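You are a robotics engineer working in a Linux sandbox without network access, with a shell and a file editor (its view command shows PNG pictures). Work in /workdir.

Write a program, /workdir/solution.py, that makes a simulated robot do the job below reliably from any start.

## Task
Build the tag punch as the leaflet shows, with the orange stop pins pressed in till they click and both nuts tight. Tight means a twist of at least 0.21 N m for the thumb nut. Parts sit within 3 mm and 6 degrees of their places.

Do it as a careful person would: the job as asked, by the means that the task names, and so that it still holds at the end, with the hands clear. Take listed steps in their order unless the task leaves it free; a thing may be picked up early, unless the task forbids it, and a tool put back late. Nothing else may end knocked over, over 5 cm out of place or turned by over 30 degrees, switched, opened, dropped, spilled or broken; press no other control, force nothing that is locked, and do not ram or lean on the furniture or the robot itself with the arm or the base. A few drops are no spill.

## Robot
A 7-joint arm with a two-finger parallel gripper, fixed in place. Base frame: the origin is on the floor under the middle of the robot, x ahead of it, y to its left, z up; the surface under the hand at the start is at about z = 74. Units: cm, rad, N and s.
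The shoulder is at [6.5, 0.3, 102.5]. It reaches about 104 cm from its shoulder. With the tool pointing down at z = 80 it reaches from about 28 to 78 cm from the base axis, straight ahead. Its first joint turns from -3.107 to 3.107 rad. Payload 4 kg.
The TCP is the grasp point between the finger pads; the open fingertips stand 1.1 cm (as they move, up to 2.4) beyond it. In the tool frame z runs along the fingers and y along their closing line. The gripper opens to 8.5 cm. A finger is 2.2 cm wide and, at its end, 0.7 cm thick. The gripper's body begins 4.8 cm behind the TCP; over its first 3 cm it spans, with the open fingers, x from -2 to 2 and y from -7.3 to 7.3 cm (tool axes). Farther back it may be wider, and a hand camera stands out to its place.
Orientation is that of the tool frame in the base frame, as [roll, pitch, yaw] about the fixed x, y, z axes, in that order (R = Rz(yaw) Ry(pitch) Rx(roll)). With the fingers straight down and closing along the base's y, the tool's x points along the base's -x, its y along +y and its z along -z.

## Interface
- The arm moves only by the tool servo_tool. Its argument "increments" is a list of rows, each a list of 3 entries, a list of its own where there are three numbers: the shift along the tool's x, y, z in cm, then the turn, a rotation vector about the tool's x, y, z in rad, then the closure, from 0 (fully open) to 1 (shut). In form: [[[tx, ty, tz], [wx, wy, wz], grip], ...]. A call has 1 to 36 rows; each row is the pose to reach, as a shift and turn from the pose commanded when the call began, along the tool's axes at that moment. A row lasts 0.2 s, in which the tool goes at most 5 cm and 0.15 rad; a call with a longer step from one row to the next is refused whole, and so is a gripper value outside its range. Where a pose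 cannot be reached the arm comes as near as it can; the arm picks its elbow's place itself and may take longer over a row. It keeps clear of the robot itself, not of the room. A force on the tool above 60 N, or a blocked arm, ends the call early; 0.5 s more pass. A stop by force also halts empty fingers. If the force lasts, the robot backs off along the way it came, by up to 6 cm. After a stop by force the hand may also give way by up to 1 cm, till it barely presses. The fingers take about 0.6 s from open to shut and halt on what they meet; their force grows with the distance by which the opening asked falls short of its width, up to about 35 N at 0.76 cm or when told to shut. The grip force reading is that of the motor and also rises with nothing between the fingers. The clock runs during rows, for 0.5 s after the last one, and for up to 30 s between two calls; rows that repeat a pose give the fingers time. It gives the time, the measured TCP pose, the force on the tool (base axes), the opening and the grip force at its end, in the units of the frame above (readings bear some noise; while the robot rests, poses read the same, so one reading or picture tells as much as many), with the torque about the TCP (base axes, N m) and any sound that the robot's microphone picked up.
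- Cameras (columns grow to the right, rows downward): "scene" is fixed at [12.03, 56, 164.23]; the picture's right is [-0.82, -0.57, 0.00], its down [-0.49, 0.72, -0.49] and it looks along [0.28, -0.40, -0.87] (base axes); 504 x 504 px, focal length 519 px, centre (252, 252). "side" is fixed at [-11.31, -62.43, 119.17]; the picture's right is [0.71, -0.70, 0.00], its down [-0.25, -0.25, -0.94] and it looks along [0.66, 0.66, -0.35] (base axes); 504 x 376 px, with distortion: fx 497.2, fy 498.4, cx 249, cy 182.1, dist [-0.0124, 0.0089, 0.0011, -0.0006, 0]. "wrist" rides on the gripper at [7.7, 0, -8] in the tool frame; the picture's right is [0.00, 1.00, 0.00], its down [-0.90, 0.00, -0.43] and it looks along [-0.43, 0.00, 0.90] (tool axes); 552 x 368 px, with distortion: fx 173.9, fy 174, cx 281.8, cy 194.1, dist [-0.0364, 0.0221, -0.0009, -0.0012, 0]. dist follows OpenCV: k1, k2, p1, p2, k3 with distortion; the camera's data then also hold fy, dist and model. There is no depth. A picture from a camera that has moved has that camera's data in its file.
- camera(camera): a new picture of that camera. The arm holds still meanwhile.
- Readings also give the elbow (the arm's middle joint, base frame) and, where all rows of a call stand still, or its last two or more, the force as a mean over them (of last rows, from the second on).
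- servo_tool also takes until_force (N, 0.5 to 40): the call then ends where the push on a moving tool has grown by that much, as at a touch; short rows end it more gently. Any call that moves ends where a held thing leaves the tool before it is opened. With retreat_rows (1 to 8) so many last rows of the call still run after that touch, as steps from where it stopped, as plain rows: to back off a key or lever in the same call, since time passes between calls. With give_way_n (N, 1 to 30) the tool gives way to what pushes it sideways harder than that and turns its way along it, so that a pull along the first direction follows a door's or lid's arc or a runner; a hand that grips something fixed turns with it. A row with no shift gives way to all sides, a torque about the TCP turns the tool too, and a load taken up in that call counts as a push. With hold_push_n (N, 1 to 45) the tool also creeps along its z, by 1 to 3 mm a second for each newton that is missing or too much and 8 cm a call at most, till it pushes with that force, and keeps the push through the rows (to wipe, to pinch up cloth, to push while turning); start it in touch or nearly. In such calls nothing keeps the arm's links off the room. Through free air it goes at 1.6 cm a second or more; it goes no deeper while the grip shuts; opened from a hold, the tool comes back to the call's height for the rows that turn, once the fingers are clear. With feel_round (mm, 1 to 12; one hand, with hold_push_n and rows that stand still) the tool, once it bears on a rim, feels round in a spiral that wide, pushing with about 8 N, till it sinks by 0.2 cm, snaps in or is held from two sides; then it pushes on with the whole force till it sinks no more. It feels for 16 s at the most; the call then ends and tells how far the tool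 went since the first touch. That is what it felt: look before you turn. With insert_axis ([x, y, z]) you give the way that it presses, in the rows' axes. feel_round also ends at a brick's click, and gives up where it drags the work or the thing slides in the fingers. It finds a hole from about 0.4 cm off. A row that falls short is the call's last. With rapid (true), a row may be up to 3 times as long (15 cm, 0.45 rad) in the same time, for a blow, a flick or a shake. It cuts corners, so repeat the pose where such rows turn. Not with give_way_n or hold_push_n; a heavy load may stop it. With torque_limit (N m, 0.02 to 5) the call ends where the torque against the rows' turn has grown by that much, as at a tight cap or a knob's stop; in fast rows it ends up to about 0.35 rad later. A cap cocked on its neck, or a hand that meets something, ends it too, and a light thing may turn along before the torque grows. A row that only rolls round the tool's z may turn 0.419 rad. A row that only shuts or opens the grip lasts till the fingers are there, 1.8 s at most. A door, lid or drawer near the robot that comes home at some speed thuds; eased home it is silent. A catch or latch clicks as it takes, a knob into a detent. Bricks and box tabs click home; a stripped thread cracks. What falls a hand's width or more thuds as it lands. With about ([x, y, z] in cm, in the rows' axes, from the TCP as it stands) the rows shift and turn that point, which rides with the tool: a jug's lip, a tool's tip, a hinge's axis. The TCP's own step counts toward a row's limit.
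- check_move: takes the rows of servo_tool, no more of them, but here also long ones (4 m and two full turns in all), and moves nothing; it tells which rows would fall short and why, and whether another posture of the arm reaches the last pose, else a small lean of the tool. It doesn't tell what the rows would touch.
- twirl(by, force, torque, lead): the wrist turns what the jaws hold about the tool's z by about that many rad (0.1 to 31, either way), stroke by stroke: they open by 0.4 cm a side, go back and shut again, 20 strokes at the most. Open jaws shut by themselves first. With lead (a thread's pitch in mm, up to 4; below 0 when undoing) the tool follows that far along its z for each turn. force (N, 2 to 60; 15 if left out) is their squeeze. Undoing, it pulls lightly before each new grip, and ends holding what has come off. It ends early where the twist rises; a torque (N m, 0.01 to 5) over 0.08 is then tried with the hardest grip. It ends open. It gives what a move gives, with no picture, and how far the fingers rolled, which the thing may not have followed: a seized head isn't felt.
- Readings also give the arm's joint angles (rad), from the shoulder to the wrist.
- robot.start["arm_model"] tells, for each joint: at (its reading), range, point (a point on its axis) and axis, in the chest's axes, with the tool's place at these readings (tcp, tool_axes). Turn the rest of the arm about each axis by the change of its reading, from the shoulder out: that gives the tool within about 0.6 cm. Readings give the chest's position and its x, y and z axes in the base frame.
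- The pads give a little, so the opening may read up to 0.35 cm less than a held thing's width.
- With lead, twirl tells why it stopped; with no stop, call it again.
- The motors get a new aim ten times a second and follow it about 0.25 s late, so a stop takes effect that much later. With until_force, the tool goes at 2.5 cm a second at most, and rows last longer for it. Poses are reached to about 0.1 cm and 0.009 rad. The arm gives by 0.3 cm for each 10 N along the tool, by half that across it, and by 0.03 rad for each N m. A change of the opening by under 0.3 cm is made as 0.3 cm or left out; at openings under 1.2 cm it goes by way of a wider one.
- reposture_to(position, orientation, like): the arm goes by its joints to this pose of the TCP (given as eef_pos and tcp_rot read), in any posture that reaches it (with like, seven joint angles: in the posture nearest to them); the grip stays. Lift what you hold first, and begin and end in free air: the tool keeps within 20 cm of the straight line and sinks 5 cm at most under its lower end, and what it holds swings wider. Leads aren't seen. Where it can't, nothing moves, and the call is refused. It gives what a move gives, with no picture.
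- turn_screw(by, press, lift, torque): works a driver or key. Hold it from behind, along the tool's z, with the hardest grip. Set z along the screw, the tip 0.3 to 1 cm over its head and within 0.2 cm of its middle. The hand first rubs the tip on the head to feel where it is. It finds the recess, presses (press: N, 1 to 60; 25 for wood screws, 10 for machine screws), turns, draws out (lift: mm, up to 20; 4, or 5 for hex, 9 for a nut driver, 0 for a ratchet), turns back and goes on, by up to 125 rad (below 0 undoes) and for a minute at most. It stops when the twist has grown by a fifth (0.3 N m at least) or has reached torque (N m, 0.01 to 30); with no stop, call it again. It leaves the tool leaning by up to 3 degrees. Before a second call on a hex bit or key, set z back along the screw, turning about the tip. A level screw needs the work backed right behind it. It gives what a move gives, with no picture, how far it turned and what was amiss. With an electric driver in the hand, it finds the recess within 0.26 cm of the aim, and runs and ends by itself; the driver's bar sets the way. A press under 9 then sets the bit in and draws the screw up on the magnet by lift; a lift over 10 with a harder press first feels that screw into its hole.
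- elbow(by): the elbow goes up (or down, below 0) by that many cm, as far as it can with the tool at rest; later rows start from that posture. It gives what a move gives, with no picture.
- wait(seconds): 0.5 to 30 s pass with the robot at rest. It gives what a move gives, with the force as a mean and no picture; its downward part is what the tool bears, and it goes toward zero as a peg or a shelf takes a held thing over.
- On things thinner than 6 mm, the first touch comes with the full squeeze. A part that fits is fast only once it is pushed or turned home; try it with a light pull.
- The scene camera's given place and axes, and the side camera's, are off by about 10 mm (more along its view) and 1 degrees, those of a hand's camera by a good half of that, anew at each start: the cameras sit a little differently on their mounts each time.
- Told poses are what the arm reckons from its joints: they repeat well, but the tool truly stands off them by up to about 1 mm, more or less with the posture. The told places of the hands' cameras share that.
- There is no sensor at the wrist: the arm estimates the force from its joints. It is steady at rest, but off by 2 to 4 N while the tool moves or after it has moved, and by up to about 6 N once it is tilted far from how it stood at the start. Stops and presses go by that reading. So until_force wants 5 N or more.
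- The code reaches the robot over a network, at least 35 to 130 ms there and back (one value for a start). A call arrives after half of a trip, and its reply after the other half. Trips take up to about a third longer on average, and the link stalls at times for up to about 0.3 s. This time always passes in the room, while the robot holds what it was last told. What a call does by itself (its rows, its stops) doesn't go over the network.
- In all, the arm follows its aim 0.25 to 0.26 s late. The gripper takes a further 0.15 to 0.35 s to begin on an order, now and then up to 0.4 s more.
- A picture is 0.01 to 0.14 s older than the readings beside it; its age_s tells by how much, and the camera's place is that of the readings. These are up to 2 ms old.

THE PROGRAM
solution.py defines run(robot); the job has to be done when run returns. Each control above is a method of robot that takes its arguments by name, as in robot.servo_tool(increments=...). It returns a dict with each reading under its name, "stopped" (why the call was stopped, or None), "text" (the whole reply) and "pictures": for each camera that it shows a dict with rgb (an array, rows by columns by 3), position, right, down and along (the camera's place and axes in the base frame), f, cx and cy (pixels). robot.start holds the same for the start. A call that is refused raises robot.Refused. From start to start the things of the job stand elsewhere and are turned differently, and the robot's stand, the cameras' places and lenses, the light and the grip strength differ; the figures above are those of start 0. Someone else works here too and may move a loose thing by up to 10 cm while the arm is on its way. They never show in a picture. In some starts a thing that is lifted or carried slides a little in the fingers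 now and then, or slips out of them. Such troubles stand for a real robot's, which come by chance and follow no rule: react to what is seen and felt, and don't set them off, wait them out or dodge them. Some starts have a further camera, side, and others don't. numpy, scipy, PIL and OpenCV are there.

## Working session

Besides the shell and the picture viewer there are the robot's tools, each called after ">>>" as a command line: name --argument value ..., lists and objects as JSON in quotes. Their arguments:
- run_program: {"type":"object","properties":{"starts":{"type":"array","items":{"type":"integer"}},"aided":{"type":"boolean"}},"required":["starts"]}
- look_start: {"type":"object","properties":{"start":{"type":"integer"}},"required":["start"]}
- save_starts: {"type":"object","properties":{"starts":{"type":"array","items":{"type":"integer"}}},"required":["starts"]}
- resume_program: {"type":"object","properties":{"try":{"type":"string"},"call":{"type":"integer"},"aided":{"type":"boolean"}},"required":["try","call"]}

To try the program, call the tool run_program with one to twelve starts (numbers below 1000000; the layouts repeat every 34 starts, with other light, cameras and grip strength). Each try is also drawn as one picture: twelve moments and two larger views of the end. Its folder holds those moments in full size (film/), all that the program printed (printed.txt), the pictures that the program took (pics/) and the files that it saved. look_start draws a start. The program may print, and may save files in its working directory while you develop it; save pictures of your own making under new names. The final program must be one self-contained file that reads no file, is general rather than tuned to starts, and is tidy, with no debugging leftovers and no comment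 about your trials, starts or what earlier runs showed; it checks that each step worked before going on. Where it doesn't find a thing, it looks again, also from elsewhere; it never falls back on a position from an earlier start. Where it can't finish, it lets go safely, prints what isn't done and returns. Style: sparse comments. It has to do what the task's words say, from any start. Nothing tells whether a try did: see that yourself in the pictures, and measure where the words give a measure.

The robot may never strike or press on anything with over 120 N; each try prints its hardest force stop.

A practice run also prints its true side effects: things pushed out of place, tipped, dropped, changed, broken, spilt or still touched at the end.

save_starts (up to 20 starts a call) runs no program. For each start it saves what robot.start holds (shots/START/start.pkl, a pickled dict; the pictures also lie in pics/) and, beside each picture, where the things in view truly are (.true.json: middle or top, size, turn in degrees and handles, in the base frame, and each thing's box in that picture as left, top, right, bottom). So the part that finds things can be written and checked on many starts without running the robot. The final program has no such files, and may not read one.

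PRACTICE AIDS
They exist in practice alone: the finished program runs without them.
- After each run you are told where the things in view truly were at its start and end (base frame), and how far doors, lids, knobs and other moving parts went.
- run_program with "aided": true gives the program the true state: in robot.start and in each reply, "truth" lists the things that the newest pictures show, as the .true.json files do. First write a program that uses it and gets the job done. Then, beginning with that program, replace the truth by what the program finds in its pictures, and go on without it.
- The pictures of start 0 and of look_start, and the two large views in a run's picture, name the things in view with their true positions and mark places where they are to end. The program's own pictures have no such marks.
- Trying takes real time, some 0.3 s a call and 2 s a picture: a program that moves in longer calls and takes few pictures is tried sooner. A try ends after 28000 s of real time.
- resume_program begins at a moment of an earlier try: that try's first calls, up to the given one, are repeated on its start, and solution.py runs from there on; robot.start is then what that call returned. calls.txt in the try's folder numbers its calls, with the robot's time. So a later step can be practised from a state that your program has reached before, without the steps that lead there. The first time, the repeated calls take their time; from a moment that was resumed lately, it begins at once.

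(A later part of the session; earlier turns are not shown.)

```bash
cd /workdir; cat src/45_bench.py src/50_room.py src/55_grips.py
```

```text
# ---------------------------------------------------------------- what stands on the table

FIXED = 1e-3
WIDE = (8, 6, 4, 3, 2, 1.5, 1.5)


def solids_of(things):
    return [solid for thing in things for solid in thing.solids]


def settle(kind, pose, views, others):
    """Fits a part that rests near this pose. A plate may lie aslant."""
    if kind.round:
        return fit(kind, pose, views, [0.3, 0.3, 0.01, FIXED, FIXED, FIXED], others, (2, 1.5, 1.5))
    best = fit(kind, pose, views, [0.5, 0.5, 0.05, FIXED, FIXED, 0.04], others, WIDE[2:])
    if kind is not BLOCK and 0.2 < best[1] < (0.75 if kind.plain else 0.97):
        for roll, pitch in [(roll, pitch) for roll in (0, -0.3, 0.3) for pitch in (0, -0.09, 0.09)]:
            guess = level((*best[0].p[:2], TABLE + 0.6), best[0].yaw) * Pose(R=turn([roll, pitch, 0]))
            tried = fit(kind, guess, views, [0.5, 0.5, 0.6, 0.2, 0.06, 0.04], others, WIDE[1:])
            if tried[1] > best[1] + 0.02:
                best = tried
            if best[1] > 0.97:
                break
    return best


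def attitudes(kind, yaw):
    """The ways in which a part may have come to rest."""
    if not kind.round:
        return [turn(yaw * UP) @ turn([roll, pitch, 0])
                for roll in (0, -0.3, 0.3, -0.6, 0.6) for pitch in (0, -0.1, 0.1, -0.2, 0.2)]
    rings = ((0, 1), (0.45, 6), (1.0, 8), (1.5, 10)) if kind.reversible else ((0, 1), (1.45, 16), (1.9, 8), (np.pi, 1))
    return [turn(2 * np.pi * k / count * UP) @ turn([0, tilt, 0]) for tilt, count in rings for k in range(count)]


def tumble(kind, guesses, views, others):
    """Fits a part freely from each of these guesses; gives the best pose, and how well it is borne out."""
    slack = [0.5, 0.5, 0.5] + ([0.4, 0.4, FIXED] if kind.round else [0.2, 0.08, 0.05])

    def tried(pose, reaches):
        pose, support = fit(kind, pose, views, slack, others, reaches, kind.centre)
        sunk = TABLE - min(solid.placed(pose).skin(0.5)[:, 2].min() for solid in kind.solids)
        return pose, support * min(1.0, 0.4 + likeness(kind, pose, views, others)) - max(sunk - 0.15, 0)

    first = sorted((tried(pose, (5, 3) if kind.round else WIDE[:4]) for pose in guesses), key=lambda entry: -entry[1])
    pose, support = max((tried(pose, (3, 2, 1.5, 1.5)) for pose, _ in first[:5]), key=lambda entry: entry[1])
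    if kind.reversible and pose.R[2, 2] < 0:
        pose = pose * kind.flip
    if kind.round and pose.R[2, 2] > 0.95:
        foot = pose.at(kind.centre) - kind.centre
        flat_on_table = foot[2] < TABLE + 0.2
        upright = fit(kind, Pose((*foot[:2], TABLE if flat_on_table else foot[2])), views,
                      [0.3, 0.3, 0.01 if flat_on_table else 0.2, FIXED, FIXED, FIXED], others)
        if pose.R[2, 2] > 0.996 or (flat_on_table and upright[1] > support - 0.08):
            pose = upright[0]
    return pose, support


class Bench:
    def __init__(self):
        self.base = self.leaflet = self.outline = None
        self.loose, self.fitted, self.clutter, self.bare = [], [], np.zeros((0, 3)), []

    def stack(self, base=None):
        return [Thing(part.kind, (base or self.base.pose) * part.pose) for part in self.fitted]

    def things(self, but=None):
        return [thing for thing in [self.base, self.leaflet, *self.stack(), *self.loose] if thing is not but]

    def screens(self, near, but=None):
        """The solids that may hide a part at this place."""
        return solids_of(thing for thing in self.things(but) if apart(thing.middle, near) < 22)

    def obstacles(self, but=None):
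        return Obstacles(self.things(but), self.clutter)

    def lay_out(self, views):
        """Finds the table top, the leaflet and the base; at first the base also serves to calibrate the camera."""
        plan = Plan(views, (35, 10), 85, 0.5)
        self.outline, leaflet = plan.table(), plan.leaflet()
        plan = Plan(views, (35, 10), 85, 0.5, Thing(LEAFLET, leaflet).solids)
        self.bare = plan.bare_places(self.outline)
        guesses = [level(pose.at(BASE.centre * (1, 1, 0)), pose.yaw + flip) * Pose(BASE.centre * (-1, -1, 0))
                   for _, pose in plan.peaks(BASE, 0, plan.mask(self.outline), 5) for flip in (0, np.pi)]
        if self.base:
            guesses = [self.base.pose] + [pose for pose in guesses if apart(pose.p, self.base.pose.p) < 16
                                          and angle_between(pose, self.base.pose) < np.pi / 2]
        camera = views[0].camera
        mount, found = camera.mount, []
        for guess in guesses:
            camera.mount = mount
            found.append((*fit(BASE, guess, views, [0.5, 0.5, 0.01, FIXED, FIXED, 0.03], solids_of(self.stack(guess)),
                               WIDE, calibrate=not self.base), camera.mount))
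        pose, support, camera.mount = max(found, key=lambda entry: entry[1])
        note("base", [round(entry[1], 2) for entry in found], pose.p, round(pose.yaw, 3))  #D
        if support < (0.5 if self.base else 0.65):
            camera.mount = mount
            raise Setback("the base is not to be seen")
        self.base = Thing(BASE, level((*pose.p[:2], TABLE), pose.yaw))
        self.leaflet = Thing(LEAFLET, fit(LEAFLET, leaflet, views, [1, 0.5, 0.5, 0.02, FIXED, 0.03], (), WIDE[:5])[0])

    def take_stock(self, views, kinds):
        """Finds these loose parts where they stand as laid out, the large ones first, and what else lies about."""
        self.loose = []
        coarse, fine = (Plan(views, self.base.pose.p, 64, step, self.leaflet.solids) for step in (0.4, 0.25))
        for kind in sorted(dict.fromkeys(kinds), key=lambda kind: kind.round):
            plan, count = fine if kind.round else coarse, kinds.count(kind)
            covered = [thing for thing in [self.base, *self.loose] if (kind, thing.kind) != (PIN, BLOCK)]
            allowed = plan.mask(self.outline) & ~plan.under(covered, 0.3)
            found = []
            for match, pose in plan.peaks(kind, kind.stand, allowed, count + (7 if kind.round else 1)):
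                if match > 0.25:
                    pose, support = settle(kind, pose, views, self.screens(pose.p))
                    found.append((support + 0.4 * match, support, pose))
            found.sort(key=lambda entry: -entry[0])
            note("  ", kind.name, *["%.2f" % entry[1] for entry in found[:count + 1]], end=";")  #D
            self.loose += [Thing(kind, pose) for _, support, pose in found[:count] if support > 0.55]
        self.clutter = np.zeros((0, 3))
        for colour, height in (("wood", 1.2), ("red", 2.4), ("blue", 2.4)):
            shown = (coarse.layer(colour, height)[0] > 0.5) & coarse.mask(self.outline) & ~coarse.under(self.things(), 0.4)
            shown = cv2.morphologyEx(shown.astype(np.uint8), cv2.MORPH_OPEN, np.ones((2, 2))) > 0
            self.clutter = np.vstack([self.clutter, coarse.cells[shown] + (height - 0.4) * UP])
        note("clutter", len(self.clutter))  #D

    def lookalikes(self, kind):
        return solids_of(thing for thing in self.things() if thing.kind.colour in (kind.colour, "white")
                         or (thing.kind is BASE and kind.colour == "grey"))

    def leads(self, kind, views, near):
        """Places where a missing part may lie, the likeliest first."""
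        plan = Plan(views, near, 48, 0.25 if kind.round else 0.5, self.lookalikes(kind))
        found = plan.patches(kind, plan.mask(self.outline), 8 if kind.round else 2)
        note("leads", [(round(score, 2), place.round(1)) for score, place in found])  #D
        return [place for score, place in sorted(found, key=lambda entry: apart(entry[1], near) / 60 - entry[0])]

    def make_out(self, kind, views, place):
        """Looks for a part near place, in whatever attitude, and takes it into stock; tells whether it is there."""
        plan = Plan(views, place, 7 if kind.round else 22, 0.15 if kind.round else 0.4, self.lookalikes(kind))
        allowed, others = plan.mask(self.outline), self.screens(place)
        for score, middle in plan.patches(kind, allowed, 3 if kind.round else 1):
            yaw = 0 if kind.round else plan.peaks(kind, middle[2] - TABLE - kind.height, allowed, 1)[0][1].yaw
            middle = middle - (0 if kind.plain else kind.body.half[2]) * UP
            guesses = [Pose(middle, axes) * Pose(-kind.centre) for axes in attitudes(kind, yaw)]
            pose, support = tumble(kind, guesses, views, others)
            thing = Thing(kind, pose, tuple(views))
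            note("   made out %.2f" % score, middle.round(1), "-> %.2f" % support, thing.middle.round(2), pose.R[:, 2].round(2))  #D
            for view in views: snap(view, kind, pose, others)  #D
            if support > 0.6 and all(solid.distance(thing.middle) > 0 for solid in others):
                self.loose.append(thing)
                self.clutter = self.clutter[thing.solids[0].distance(self.clutter) > 1.0]
                return True
        return False

    def refit(self, thing, views):
        """Corrects a loose part's pose by close pictures."""
        kind, others, pose = thing.kind, self.screens(thing.middle, thing), thing.pose
        slack = [0.3, 0.3, 0.005, FIXED, FIXED, FIXED if kind.round else 0.03]
        if thing.fallen:
            slack[2:5] = 0.3, 0.1, 0.1
        elif kind is HEAD_PLATE or (not kind.round and (pose.tilt > 0.02 or thing.views)):
            slack[2:5] = 0.2, 0.1, 0.03
        if not thing.fallen:
            pose = align(kind, pose, views, (0.5, 0.5, 0), others)
        pose, support = fit(kind, pose, views + list(thing.views if thing.fallen else ()), slack, others, pivot=kind.centre)
        note("[%.2f %s]" % (support, (pose.p - thing.pose.p).round(2)), end=" ")  #D
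        snap(views[-1], kind, pose, others)  #D
        if support < 0.45:
            raise Setback(f"the {kind.name} is not where it was seen")
        thing.pose = pose

    def refit_base(self, views, load=(), calibrate=False):
        """Corrects the base's pose. One picture may show little of it, so a large shift has to fit much better."""
        others = [Solid(solid.frame, solid.half + 0.2, solid.round)
                  for solid in self.screens(self.base.middle, self.base) + list(load)]
        loose = [0.2, 0.2, 0.003, 1e-4, 1e-4, 0.02]
        slack = loose if len(views) > 1 else [0.05, 0.05, 0.003, 1e-4, 1e-4, 0.002]
        pose, support = fit(BASE, self.base.pose, views, slack, others, calibrate=calibrate)
        if support < 0.6:
            shifted = fit(BASE, self.base.pose, views, loose, others, WIDE[1:])
            if shifted[1] > max(support + 0.2, 0.7):
                pose, support = shifted
        note("base[%.2f %s %.3f]" % (support, self.base.pose.local(pose.p)[:2].round(2), wrap(pose.yaw - self.base.pose.yaw)), end=" ")  #D
        if support < 0.45:
            raise Setback("the base is not where it was seen")
        self.base.pose = pose


# ---------------------------------------------------------------- keeping clear

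class Obstacles:
    """What the hand has to keep clear of, as a cloud of points."""

    def __init__(self, things, clutter):
        solids = [(solid, 1.2 if thing.kind is LEAFLET else 0.6) for thing in things for solid in thing.solids]
        solids += [(drum(0.4, POST_TOP, STUD_TOP, x).placed(thing.pose), 0.6)
                   for thing in things if thing.kind is BASE for x in POSTS]
        self.points = np.vstack([clutter] + [solid.skin(spacing) for solid, spacing in solids])

    def room(self, hand, opening, load=()):
        """The least gap around the hand. The fingertips may come close to what lies under them."""
        fingers = [solid.placed(Pose((0, 0, -0.4))) for solid in finger_solids(opening)[1:]]
        body = finger_solids(opening)[:1] + HAND_BODY
        local = hand.local(self.points)
        local = local[(np.abs(local[:, :2]) < 14).all(1) & (local[:, 2] < 10) & (local[:, 2] > -38)]
        least = 3.0
        for solids, spare in ((fingers, 0.0), (body, 0.2), (load, 0.0)):
            for solid in solids:
                least = min(least, lowest([solid], hand) - TABLE + 0.6 - 6 * spare,
                            solid.distance(local).min(initial=9) - spare)
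        return least

    def least_room(self, hands, opening, load=(), enough=0.0):
        least = 3.0
        for hand in hands:
            least = min(least, self.room(hand, opening, load))
            if least < enough:
                break
        return least


# ---------------------------------------------------------------- choosing how to hold a part

AMPLE, SCANT = 0.55, 0.15
CAMERA = (7.7, 0, -8)


@dataclass
class Grip:
    hold: Pose  # the part, in the hand's frame
    twin: Pose  # a turn that leaves the part looking the same
    opening: float

    def hand(self, pose):
        return pose * self.twin * self.hold.inverse()


def hold_at(kind, lean, tips):
    axes = hand_axes(0, lean)
    return Pose(tips - finger_reach(kind.width) * axes[:, 2], axes).inverse()


def seating_holds(kind):
    """For each lean, the holds that leave the part's foot free, with their costs."""
    for lean in (0, 0.1, -0.1, 0.2, -0.2, 0.3, -0.3, 0.4, 0.5, 0.6, 0.7, 0.8):
        # A leaning hand is shifted so that the lower corners of its fingertips take the part.
        tips = np.array([np.clip(1.8 * lean, -0.5, 0.5), 0, kind.grip + 1.1 * abs(np.sin(lean))])
        shifts = [(0, 0, 0)] if kind.round else [(x, 0, z) for x in (0, 1.5, -1.5, 3, -3, 4.5, -4.5) for z in (0, 0.3)]
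        yield [(5 * abs(lean) + 0.4 * abs(x) + 3 * z, hold_at(kind, lean, tips + (x, y, z))) for x, y, z in shifts]


def righting_holds(kind):
    """For each lean, the holds in which the pads cover enough of a round part, with their costs."""
    length = 2 * kind.body.half[2]
    axis = kind.centre + np.outer(np.linspace(-0.48, 0.48, 13), length * UP)
    for lean in np.arange(-10, 11) * np.pi / 20:
        axes, holds = hand_axes(0, lean), []
        for across in (0, -0.4, 0.4, -0.8, 0.8):
            for deep in (-0.2, 0, 0.15, 0.3, 0.45, 0.7):
                hold = hold_at(kind, lean, kind.centre + axes @ (across, 0, deep))
                x, _, z = hold.at(axis).T
                covered = np.mean((np.abs(x) < 1.05) & (z < finger_reach(kind.width) - 0.03))
                if covered * length > min(0.55, 0.7 * length):
                    holds.append((lean ** 2 + 2.5 * (1 - covered) + 0.5 * abs(across) - deep, hold))
        yield holds


def spins_of(kind):
    return np.arange(0, 2 * np.pi, np.pi / 12 if kind.round else np.pi)


def best_of(options, room_of):
    """The cheapest option with ample room, or else the one with the most."""
    best, most = None, SCANT
    for _, option in sorted(options, key=lambda entry: entry[0]):
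        room = room_of(option, most)
        if room >= AMPLE:
            return option
        if room > most + 0.03:
            best, most = option, room
    return best


def above_table(hand, opening):
    return lowest(finger_solids(opening)[1:3] + finger_solids(opening)[5:7], hand) > TABLE + 0.02


class Planner:
    def __init__(self, arm, bench):
        self.arm, self.bench = arm, bench
        self.shunned = []  # poses that the hand failed to get to

    def awkward(self, hand, target=None, screens=()):
        blind = target is not None and hidden(np.array([target]), hand.at(CAMERA), screens, 0.6)[0]
        failed = sum(apart(hand.p, pose.p) < 6 and angle_between(hand, pose) < 0.25 for pose in self.shunned)
        return 0.12 * self.arm.twist(hand) ** 2 + 1.5 * blind + 2 * failed

    def way_in(self, seat, hold, opening):
        """The turn about the seat's axis that lets the hand bring a part down to it, or None."""
        base, obstacles = self.bench.base.pose, self.bench.obstacles()
        posts = self.bench.base.solids[1:] if seat.gates[0] < POST_TOP else []
        heights = np.arange(seat.z + seat.drop, STUD_TOP + 2, 1.0)
        options = []
        for spin in spins_of(seat.kind):
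            hands = [base * seat.pose(z, spin) * hold.inverse() for z in heights]
            if self.arm.reaches(hands[0]) and self.arm.reaches(hands[0].raised(seat.gates[0] + 1 - heights[0])):
                cost = self.awkward(hands[0].raised(2), (base * seat.pose(seat.gates[0])).p, posts)
                options.append((cost + 0.3 * abs(np.cos(spin)), (spin, hands)))
        best = best_of(options, lambda option, least: obstacles.least_room(option[1], opening, enough=least))
        return best and best[0]

    def way_down(self, kind, hold, near, lying=False):
        """The pose in which a part held like this can be set down on a bare place, or None."""
        arm, rest = self.arm, Pose()
        if lying:
            rest = Pose(kind.width / 2 * UP, turn([0, np.copysign(np.pi / 2, hold.R[0, 2]), 0]))
        if not above_table(Pose(TABLE * UP) * rest * hold.inverse(), kind.width):
            return None
        obstacles, options = self.bench.obstacles(), []
        for place, room in self.bench.bare:
            azimuth, radius = arm.polar(place)
            room = min([room] + [thing.solids[0].distance(place) for thing in self.bench.loose if apart(thing.middle, place) < 22])
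            if 36 < radius < 66 and room > (4 if kind.round else 8):
                options.append((0.03 * apart(place, near) + 0.05 * abs(radius - 50) - 0.5 * min(room, 11), place, azimuth))
        poses = [(cost, level(place, azimuth + twist) * rest) for cost, place, azimuth
                 in sorted(options, key=lambda entry: entry[0])[:14] for twist in (0, -0.7, 0.7, -1.4, 1.4)]

        def room_of(pose, least):
            hands = [(pose * hold.inverse()).raised(by) for by in (0, 4, 12)]
            load = [solid.placed(hold) for solid in kind.solids]
            return obstacles.least_room(hands, kind.width + 1.2, load, least) if all(map(arm.reaches, hands)) else -1

        return best_of([(cost + self.awkward(pose * hold.inverse()), pose) for cost, pose in poses], room_of)

    def grip(self, thing, holds, serves):
        """A grip that takes the part where it lies, with one of these holds that serves what follows; or None."""
        kind, obstacles = thing.kind, self.bench.obstacles(thing)
        screens = self.bench.screens(thing.middle, thing)
        twins = [level((0, 0, 0), spin) for spin in spins_of(kind)]
        if thing.fallen:
            up = thing.pose.R[2]
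            twins = [level((0, 0, 0), np.arctan2(up[1], up[0])) * twin for twin in twins]
            twins += [twin * kind.flip for twin in twins if kind.reversible]
        options, serving = [], {}
        for group in filter(None, holds):
            for twin in twins:
                axes = (thing.pose * twin * group[0][1].inverse()).R
                if axes[2, 2] > -0.35 or abs(axes[2, 1]) > (0.3 if kind.round else 0.7):
                    continue
                for cost, hold in group:
                    hand = Grip(hold, twin, 0).hand(thing.pose)
                    if self.arm.reaches(hand) and self.arm.reaches(hand.raised(4)):
                        cost += self.awkward(hand, thing.middle, screens) + thing.fallen * (hand.tilt ** 2 + 6 * abs(axes[2, 1]))
                        options += [(cost + extra, Grip(hold, twin, kind.width + 2 * gap))
                                    for gap, extra in ((0.7, 0), (0.35, 0.6))]

        def room_of(grip, least):
            hand = grip.hand(thing.pose)
            if serving.get(grip.hold) is False or not (above_table(hand, grip.opening) and above_table(hand, kind.width)):
                return -1
            room = obstacles.least_room(self.arm.shaft(hand, TABLE + 18), grip.opening, enough=least)
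            if room > least and grip.hold not in serving:
                serving[grip.hold] = serves(grip.hold) is not None
            return room if serving.get(grip.hold, True) else -1

        return best_of(options, room_of)

    def to_seat(self, thing, seat):
        if thing.fallen:
            return None
        return self.grip(thing, seating_holds(thing.kind), lambda hold: self.way_in(seat, hold, thing.kind.width + 0.8))

    def to_table(self, thing, lying):
        kind = thing.kind
        holds = righting_holds(kind) if kind.round else seating_holds(kind)
        return self.grip(thing, holds, lambda hold: self.way_down(kind, hold, thing.middle, lying))
```

```bash
cd /workdir; cat src/60_job.py
```

```text
# ---------------------------------------------------------------- the job

class Job:
    def __init__(self, robot):
        self.robot = robot
        self.arm = Arm(robot)
        self.camera = Camera(robot, self.arm)
        self.bench = Bench()
        self.planner = Planner(self.arm, self.bench)
        self.held = None
        self.placed = False  # a part has been let go at its seat, but not yet checked
        self.doubt = None  # the kind of part that was last not where it should be, and where that was
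        self.rolled = {}  # how far each nut has been turned
        self.views, self.surveys = [], 0

    # ---- getting about

    def load(self, hand=Pose()):
        return [solid.placed(hand) for solid in self.held.solids] if self.held else []

    def safe_height(self, hand):
        """The height of the TCP at which fingers and load pass over the studs."""
        return TABLE + STUD_TOP + 1.5 + hand.p[2] - lowest(self.load() + finger_solids(0), hand)

    def travel(self, goal):
        arm, obstacles = self.arm, self.bench.obstacles()
        for extra in (0, 5, 10, 15, 20):
            up, down = (arm.shaft(pose, self.safe_height(pose) + extra) for pose in (arm.aim, goal))
            arc = arm.arc(up[-1], down[-1])
            if obstacles.least_room(arc, arm.opening, self.load(), 1.0) >= 1.0:
                break
        arrived = arm.run(up + up[-1:] + arc + down[::-1])
        self.check_hold()
        if not arrived:
            raise Setback("the arm stopped on its way", goal)

    def shift_to(self, goal):
        """Goes straight to a pose close by, or else over the top."""
        arm = self.arm
        hands = between(arm.aim, goal, 1.0)
        if (len(hands) < 13 and abs(arm.twist(goal) - arm.joints[6]) < 2
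                and self.bench.obstacles().least_room(hands, arm.opening, enough=AMPLE) >= AMPLE):
            arm.move(goal)
        else:
            self.travel(goal)

    def rise(self, z):
        self.arm.run(self.arm.shaft(self.arm.aim, z))

    def straighten(self):
        """Takes the arm back to its elbow-up posture if it has strayed from it."""
        arm = self.arm
        if arm.joints[1] > -0.1 and abs(arm.joints[2]) < 0.8 and abs(arm.joints[4]) < 2.2:
            return
        note("unwind", arm.joints)  #D
        self.rise(110)
        azimuth = arm.polar(arm.aim.p)[0]
        for azimuth, radius in ((azimuth, 42), (azimuth, 50), (0.3, 42), (0.3, 50)):
            try:
                return arm.unwind(Pose(arm.point(azimuth, radius, 110), hand_axes(azimuth)))
            except self.robot.Refused:
                continue

    # ---- looking about

    def survey(self, kinds):
        """Sweeps the table with the hand camera, each time from somewhat other places."""
        arm = self.arm
        self.rise(108)
        self.straighten()
        azimuths = np.radians([-45, -12, 21, 54, 87]) + (0, 0.2, -0.15)[self.surveys % 3]
        if arm.polar(arm.aim.p)[0] > 0.4:
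            azimuths = azimuths[::-1]
        self.surveys += 1
        self.views = []
        for radius, lean, sweep in ((42, 0, azimuths), (56, 0.45, azimuths[::-1])):
            for azimuth in sweep:
                arm.run(arm.arc(arm.aim, Pose(arm.point(azimuth, radius, 108), hand_axes(azimuth, lean))))
                self.views.append(self.camera.look())
        first = self.bench.base is None
        self.bench.lay_out(self.views)
        self.bench.take_stock(self.views, [BLOCK] + kinds)
        # Close pictures of the base from several sides also settle how the camera sits on the hand.
        self.bench.refit_base(self.views + self.look_round(self.bench.base.middle, 16.5), calibrate=first)
        note("mount", self.camera.mount.p, turn_of(self.camera.mount.R))  #D

    def look_round(self, place, height):
        """Pictures of a place from four sides."""
        arm, obstacles, views = self.arm, self.bench.obstacles(), []
        for twist in np.copysign(1, arm.joints[6]) * np.array([2.2, 0.75, -0.75, -2.2]):
            heading = arm.polar(place)[0] + twist
            hands = [arm.drawn_in(Pose((*place[:2], TABLE + z), hand_axes(heading)).moved(-2 * flat(heading)))
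                     for z in (height, 16.5, 24)]
            hand = next((hand for hand in hands if arm.reaches(hand) and obstacles.room(hand, arm.opening) > 1.5), None)
            if hand:
                self.shift_to(hand)
                views.append(self.camera.look())
        return views

    def round_up(self, kind, count):
        """Makes sure that so many parts of a kind are known, searching for those that are not."""
        bench, leads = self.bench, []
        near = bench.base.middle
        if self.doubt and self.doubt[0] is kind:
            near = self.doubt[1]
            leads = [thing.middle for thing in bench.loose if thing.kind is kind]
            bench.loose = [thing for thing in bench.loose if thing.kind is not kind]
        self.doubt = None

        def missing():
            return sum(thing.kind is kind for thing in bench.loose) < count

        if not missing():
            return
        self.arm.jaws(8.5)
        visited = []
        for place in sorted(leads, key=lambda lead: apart(lead, near)) + [near] + bench.leads(kind, self.views, near):
            if missing() and len(visited) < 8 and all(apart(place, other) > 4 for other in visited):
                visited.append(place)
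                note("\n  search at", place.round(1), "#%d" % len(_tape))  #D
                views = self.look_round(place, 9)
                while views and missing() and bench.make_out(kind, views, place):
                    pass
        if missing():
            raise Setback(f"a {kind.name} is nowhere to be seen")

    # ---- taking a part

    def fetch(self, seat):
        """Takes a part for this seat. One that has fallen over or lies awkwardly is first set down elsewhere."""
        kind = seat.kind
        self.round_up(kind, sum(later.kind is kind for later in SEATS[len(self.bench.fitted):]))
        for _ in range(4):
            self.straighten()
            things = sorted((thing for thing in self.bench.loose if thing.kind is kind),
                            key=lambda thing: apart(thing.middle, self.bench.base.middle))
            for thing in things:
                grip = self.planner.to_seat(thing, seat)
                if grip:
                    return self.take(thing, grip)
                grip = self.planner.to_table(thing, False) or (thing.fallen and self.planner.to_table(thing, True))
                if grip:
                    self.take(thing, grip)
                    self.set_down()
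                    break
            else:
                break
        self.doubt = kind, things[0].middle
        raise Setback(f"no {kind.name} lies where the fingers can take it")

    def take(self, thing, grip):
        arm, kind = self.arm, thing.kind
        self.doubt = kind, thing.middle
        note("at", thing.pose.p.round(1), "lean %.1f/%.1f along %.1f gap %.2f twist %.1f" % (grip.hand(thing.pose).tilt, np.arcsin(grip.hold.R[0, 2]), grip.hold.inverse().at((0, 0, finger_reach(kind.width)))[0], (grip.opening - kind.width) / 2, arm.twist(grip.hand(thing.pose))), end=" ")  #D
        arm.jaws(grip.opening)
        self.travel(arm.drawn_in(grip.hand(thing.pose).raised(9)))
        views = [self.camera.look()]
        self.bench.refit(thing, views)
        closing = grip.hand(thing.pose).R[:, 1]
        off = (1.2 + (kind.width if thing.fallen else kind.height - kind.grip)) * unit(UP - closing * closing[2])
        arm.move(grip.hand(thing.pose).moved(off), step=1.5)
        views.append(self.camera.look())
        self.bench.refit(thing, views)
        grasp = grip.hand(thing.pose)
        arm.move(grasp.moved(off))
        if not arm.ease(grasp):
            if np.linalg.norm(arm.pose.p - grasp.p) > 0.3:
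                raise Setback(f"the fingers met something on the way to the {kind.name}", grasp)
            arm.line(arm.aim.raised(0.1))
        self.bench.refit(thing, views + [self.camera.look()] * 2)
        arm.jaws(kind.width - kind.squeeze)
        if not -0.6 < arm.opening - kind.width < 0.25:
            arm.jaws(grip.opening)
            raise Setback(f"the fingers did not get the {kind.name}", grasp)
        x, _, z = arm.pose.local(thing.middle)
        self.held = Thing(kind, Pose((x, 0, z), grip.hold.R) * Pose(-kind.centre))
        self.bench.loose.remove(thing)
        self.doubt = None
        note("open", arm.opening, "held", (self.held.pose.p - grip.hold.p).round(2))  #D
        arm.line(arm.aim.raised(4), step=0.6)
        self.check_hold()

    def check_hold(self):
        arm = self.arm
        if not self.held:
            return
        if arm.reply["stopped"]:
            arm.read(self.robot.wait(seconds=1))
        if arm.opening < self.held.kind.width - 0.75 or arm.reply["gripper_force"] < 3:
            kind, self.held = self.held.kind, None
            self.doubt = kind, arm.pose.p
            self.placed = apart(arm.pose.p, self.bench.base.middle) < 12
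            raise Setback(f"the {kind.name} slipped out of the fingers")

    def measure_hold(self, view):
        """Corrects the held part's pose in the hand; it may have slid or swung between the pads."""
        kind, before = self.held.kind, self.held.pose
        others, expected = self.bench.screens(view.hand.p), view.hand * before
        pose, support = fit(kind, expected, [view], [0.15, 0.15, 0.005, 0.02, 0.02, 0.02], others, pivot=kind.centre)
        slack = [0.1, 0.1, 0.3, 0.02, 0.1, 0.02]
        slid = max((fit(kind, guess, [view], slack, others, reaches, kind.centre) for guess, reaches in
                    ((align(kind, expected, [view], (0, 0, 0.9), others), (2, 1.5, 1.5)), (expected, WIDE))),
                   key=lambda entry: entry[1])
        note("hold[%.2f %s %s | %.2f %s %.2f]" % (support, expected.local(pose.p).round(2), turn_of(expected.R.T @ pose.R).round(3), slid[1], expected.local(slid[0].p).round(2), turn_of(expected.R.T @ slid[0].R)[1]), end=" ")  #D
        if slid[1] > max(support + 0.2, 0.6):
            self.held.pose = view.hand.inverse() * slid[0]
            note("SLID", end=" ")  #D
        else:
            self.held.pose = view.hand.inverse() * (Pose(pose.p, expected.R) if kind.round else pose)
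        snap(view, kind, view.hand * self.held.pose, others)  #D

    def set_down(self):
        """Sets the held part down on a bare place, upright if the hold allows."""
        arm, kind = self.arm, self.held.kind
        pose = (self.planner.way_down(kind, self.held.pose, arm.pose.p)
                or self.planner.way_down(kind, self.held.pose, arm.pose.p, lying=True))
        if pose is None:
            raise Setback(f"there is no place to set the {kind.name} down")
        note("\n  set down at", pose.p.round(1), "tilt %.1f twist %.1f" % (pose.tilt, arm.twist(pose * self.held.pose.inverse())), end=" ")  #D
        self.travel((pose * self.held.pose.inverse()).raised(4))
        if pose.tilt < 0.1:
            self.measure_hold(self.camera.look())
        hand = pose * self.held.pose.inverse()
        arm.move(hand.raised(1.2), step=1)
        self.lower_and_open(hand.p[2] - 1)
        self.bench.loose.append(Thing(kind, pose))

    def lower_and_open(self, floor):
        arm = self.arm
        idle = arm.force[2]
        arm.ease(arm.aim.raised(min(floor + 1.4 - arm.aim.p[2], -0.1)))
        while arm.force[2] - idle < 4.5 and arm.aim.p[2] > floor:
            if not arm.line(arm.aim.raised(-0.15), touching=True):
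                break
        note("down %.2f F%s" % (arm.pose.p[2] - floor - 1, arm.force.round()))  #D
        self.check_hold()
        self.release()

    def release(self):
        arm = self.arm
        arm.relax()
        arm.jaws(self.held.kind.width + 0.8)
        self.held = None
        arm.move(arm.aim.raised(2.5), step=0.8)

    # ---- fitting it

    def place(self, seat):
        arm, bench, kind = self.arm, self.bench, seat.kind
        arm.clicked = False
        spin = self.planner.way_in(seat, self.held.pose, kind.width + 0.8)
        if spin is None:
            raise Setback(f"there is no room to bring the {kind.name} in")

        def hand(z):
            return bench.base.pose * seat.pose(z, spin) * self.held.pose.inverse()

        note("  spin %.2f twist %.1f" % (spin, arm.twist(hand(0))), end=" ")  #D
        over = seat.gates[0] + 3.5 if seat.gates[0] == BASE_TOP else STUD_TOP + 1.5
        ready = hand(over)
        if seat.gates[0] > BASE_TOP:
            obstacles, side = bench.obstacles(), bench.base.pose.R[:, 1]
            sides = sorted((side, -side), key=lambda way: way @ ready.R[:, 0])
            ready = next((pose for pose in (ready.moved(7 * way) for way in sides)
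                          if arm.reaches(pose) and obstacles.room(pose, arm.opening, self.load()) > 1.0), ready)
        self.travel(arm.drawn_in(ready))
        view = self.camera.look()
        self.measure_hold(view)
        bench.refit_base([view], self.load(view.hand))
        arm.move(arm.drawn_in(hand(over)))
        arm.move(hand(seat.gates[0] + 0.6), step=1.2, rest=1)
        if seat.gates[0] == BASE_TOP:
            view = self.camera.look()
            bench.refit_base([view], self.load(view.hand))
        stops = [gate + 0.3 for gate in seat.gates[1:]] + [seat.z + seat.drop]
        for gate, stop in zip(seat.gates, stops):
            self.thread(seat, hand, gate, stop)
        self.placed = True
        self.release()

    def thread(self, seat, hand, gate, stop):
        """Pecks about till the held part passes the height gate, then lowers it to stop."""
        arm, kind = self.arm, seat.kind

        def depth():
            return gate - self.bench.base.pose.local((arm.pose * self.held.pose).p)[2]

        for k in range(12):
            offset = 0.6 * seat.catch * np.sqrt(k) * flat(2.4 * k)
            arm.line(hand(gate + 0.3).moved(offset), step=0.3, rest=1)
            arm.line(hand(gate - 0.3).moved(offset), step=0.15, touching=True)
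            if kind is PIN:
                arm.press(hand(gate).p + offset, min(24, 0.6 * arm.reply["gripper_force"]), hand(stop).p[2])
            self.check_hold()
            note("(%.1f %.1f %.1f F%.0f)" % (*(10 * (hand(gate) * self.held.pose).local((arm.pose * self.held.pose).p)), arm.force[2]), end="")  #D
            if kind is PIN:
                if arm.clicked or depth() > 0.22:
                    return
            elif depth() > 0.13:
                arrived = arm.ease(hand(stop).moved(offset), limit=10, step=0.3 if gate - stop < 1.5 else 0.5)
                note("->%.2f F%s" % (gate - depth(), arm.force.round()), end=" ")  #D
                if arrived or (depth() > 0.6 and gate == seat.gates[-1] and kind is not BUTTON):
                    return
                if depth() > 0.6:
                    break
            arm.line(hand(gate + 0.3).moved(offset), step=0.3, touching=True)
        raise Setback(f"the {kind.name} did not go in")

    def over_seat(self, seat, z, opening):
        """The upright hand with its fingertips at the height z over a seat."""
        hold = Pose((z - seat.z - seat.drop + finger_reach(opening)) * UP, hand_axes(0)).inverse()
        spin = self.planner.way_in(seat, hold, opening + 0.8)
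        if spin is None:
            raise Setback(f"there is no room over the {seat.kind.name}")
        return self.bench.base.pose * seat.pose(seat.z + seat.drop, spin) * hold.inverse()

    def inspect(self, seat, z):
        """Where a part that should stand at the height z is seen to be, in the base's frame; None if it is not seen."""
        kind, base = seat.kind, self.bench.base.pose
        view = self.camera.look()
        others = solids_of(thing for thing in [self.bench.base, *self.bench.stack()] if thing.kind is not NUT)
        slack = [0.02, 0.02, 0.3, FIXED, FIXED if kind.round else 0.03, 0.003]
        found = fit(kind, base * seat.pose(z), [view], slack, others)
        if found[1] < 0.7:
            tried = [fit(kind, base * seat.pose(guess), [view], slack, others)
                     for guess in np.arange(z - 0.8, seat.gates[0] + 0.5, 0.4)]
            found = max([found] + tried, key=lambda entry: entry[1] - 0.1 * (entry is not found))
        pose, support = found
        shade = likeness(kind, pose, [view], others)
        note("seen[%.2f %.2f %s]" % (support, shade, (base.local(pose.p) - (seat.x, seat.y, z)).round(2)), end=" ")  #D
        snap(view, kind, pose, others)  #D
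        return base.inverse() * pose if support > 0.4 else None

    def finish(self, seat):
        """Checks that the part just let go has found its seat; a pin that has not clicked yet is pressed home."""
        arm, kind = self.arm, seat.kind
        if apart(arm.pose.p, self.bench.base.pose.at((seat.x, seat.y, 0))) > 6 or arm.pose.p[2] > TABLE + 20:
            self.travel(arm.drawn_in(self.over_seat(seat, seat.z + kind.height, kind.width).raised(4)))
        pose = self.inspect(seat, seat.z + 0.4 * (kind is PIN and not arm.clicked))
        if pose and kind is PIN and not arm.clicked:
            self.press_home(seat)
            pose = self.inspect(seat, seat.z)
        self.placed = False
        if pose is None or pose.p[2] > seat.z + 0.22 or pose.tilt > 0.03:
            self.doubt = self.doubt or (kind, self.bench.base.pose.at((seat.x, seat.y, 0)))
            raise Setback(f"the {kind.name} is not in its seat")
        self.doubt = None
        self.bench.fitted.append(Thing(kind, seat.pose(seat.z)))

    def press_home(self, seat):
        """Presses a pin with the shut fingertips till it clicks."""
        arm = self.arm
        home = self.over_seat(seat, seat.z + PIN.height, 0)
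        arm.move(arm.aim.raised(1))
        arm.jaws(0)
        self.shift_to(home.raised(1.5))
        for _ in range(3):
            arm.move(home.raised(0.8), step=0.4, rest=1)
            arm.press(home.p, 46, home.p[2] - 0.3)
            done = arm.clicked or arm.pose.p[2] < home.p[2] + 0.12
            arm.line(home.raised(2), step=0.5)
            if done:
                return
        raise Setback("the stop pin did not click")

    # ---- the nuts

    def turn_nut(self, seat):
        """Gives a nut up to two turns; tells whether it was tight already."""
        arm, rolled = self.arm, self.rolled.get(seat, 0.0)
        self.straighten()
        arm.jaws(NUT.width + 1.0)
        z = max(NUT_TIGHT, seat.z - rolled * LEAD / (2 * np.pi))
        self.shift_to(self.over_seat(seat, z + NUT.grip, NUT.width).raised(2.5))
        self.bench.refit_base([self.camera.look()])
        seen = self.inspect(seat, z)
        grasp = self.over_seat(seat, z + NUT.grip, NUT.width)
        arm.move(grasp.raised(2.5), rest=1)
        if not arm.ease(grasp):
            raise Setback("the fingers met something on the way to the thumb nut", grasp)
        turned, tight = arm.twirl(12)
        self.rolled[seat] = rolled + turned
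        note("twirl(%.1f z%.2f %s)" % (rolled + turned, arm.pose.p[2] - grasp.p[2] + z, arm.reply["stopped"]), np.round(arm.joints, 1))  #D
        if tight and rolled + turned < 22 and seen and seen.p[2] > NUT_TIGHT + 0.3:
            self.rolled[seat] = max(0.0, rolled + turned - arm.twirl(-4)[0])
            tight = False
        arm.jaws(NUT.width + 1.0)
        arm.move(arm.aim.raised(3.5), step=0.8)
        return tight and turned < 1.5

    def tighten(self):
        """Turns the nuts by turns, so that the head plate stays level, till neither gives any more."""
        firm = 0
        for seat in SEATS[-2:] * 9:
            firm = firm + 1 if self.turn_nut(seat) else 0
            if firm == 2:
                return
        raise Setback("the thumb nuts do not come tight")

    # ---- keeping on

    def withdraw(self):
        """Lifts the hand clear. A part that sticks on the way is left where it is."""
        arm = self.arm
        arm.aim = arm.pose
        top = self.safe_height(arm.pose)
        if self.held and apart(arm.pose.p, self.bench.base.middle) < 12 and arm.pose.p[2] < top - 1:
            if not arm.ease(arm.aim.raised(top - 1 - arm.aim.p[2]), limit=12) and arm.pose.p[2] < top - 2:
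                self.placed = True
                self.release()
        self.rise(top)
        self.check_hold()

    def recover(self, seats):
        self.withdraw()
        if self.held:
            self.set_down()
        self.survey([seat.kind for seat in seats])

    def build(self):
        """Fits the parts in order and tightens the nuts; gives what is not done."""
        fitted, troubled, failures = self.bench.fitted, True, 0
        while failures < 8:
            seats = SEATS[len(fitted):]
            note("\n%s t%.0f #%d" % (seats[0].kind.name if seats else "tighten", self.arm.reply["t"], len(_tape)), end=" ")  #D
            try:
                if troubled:
                    self.recover(seats)
                    troubled = False
                if not seats:
                    self.tighten()
                    return []
                if not self.placed:
                    self.fetch(seats[0])
                    self.place(seats[0])
                self.finish(seats[0])
                failures, self.planner.shunned = 0, []
            except (Setback, self.robot.Refused) as setback:
                print(f"Setback: {setback}.")
                note("\n  SETBACK #%d" % len(_tape), setback, extra(self.arm.reply))  #D
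                troubled, failures = True, failures + (1 if seats else 3)
                self.planner.shunned += filter(None, [getattr(setback, "hand", None)])
        return [seat.kind.name for seat in SEATS[len(fitted):]] + ["tightening the nuts"]

    def leave(self):
        try:
            if self.held:
                self.lower_and_open(TABLE)
        except Setback as setback:
            print(f"Setback: {setback}.")
        self.rise(104)


def run(robot):
    job = Job(robot)
    undone = job.build()
    job.leave()
    print("Not done: " + ", ".join(undone) if undone else "The tag punch is built.")
```

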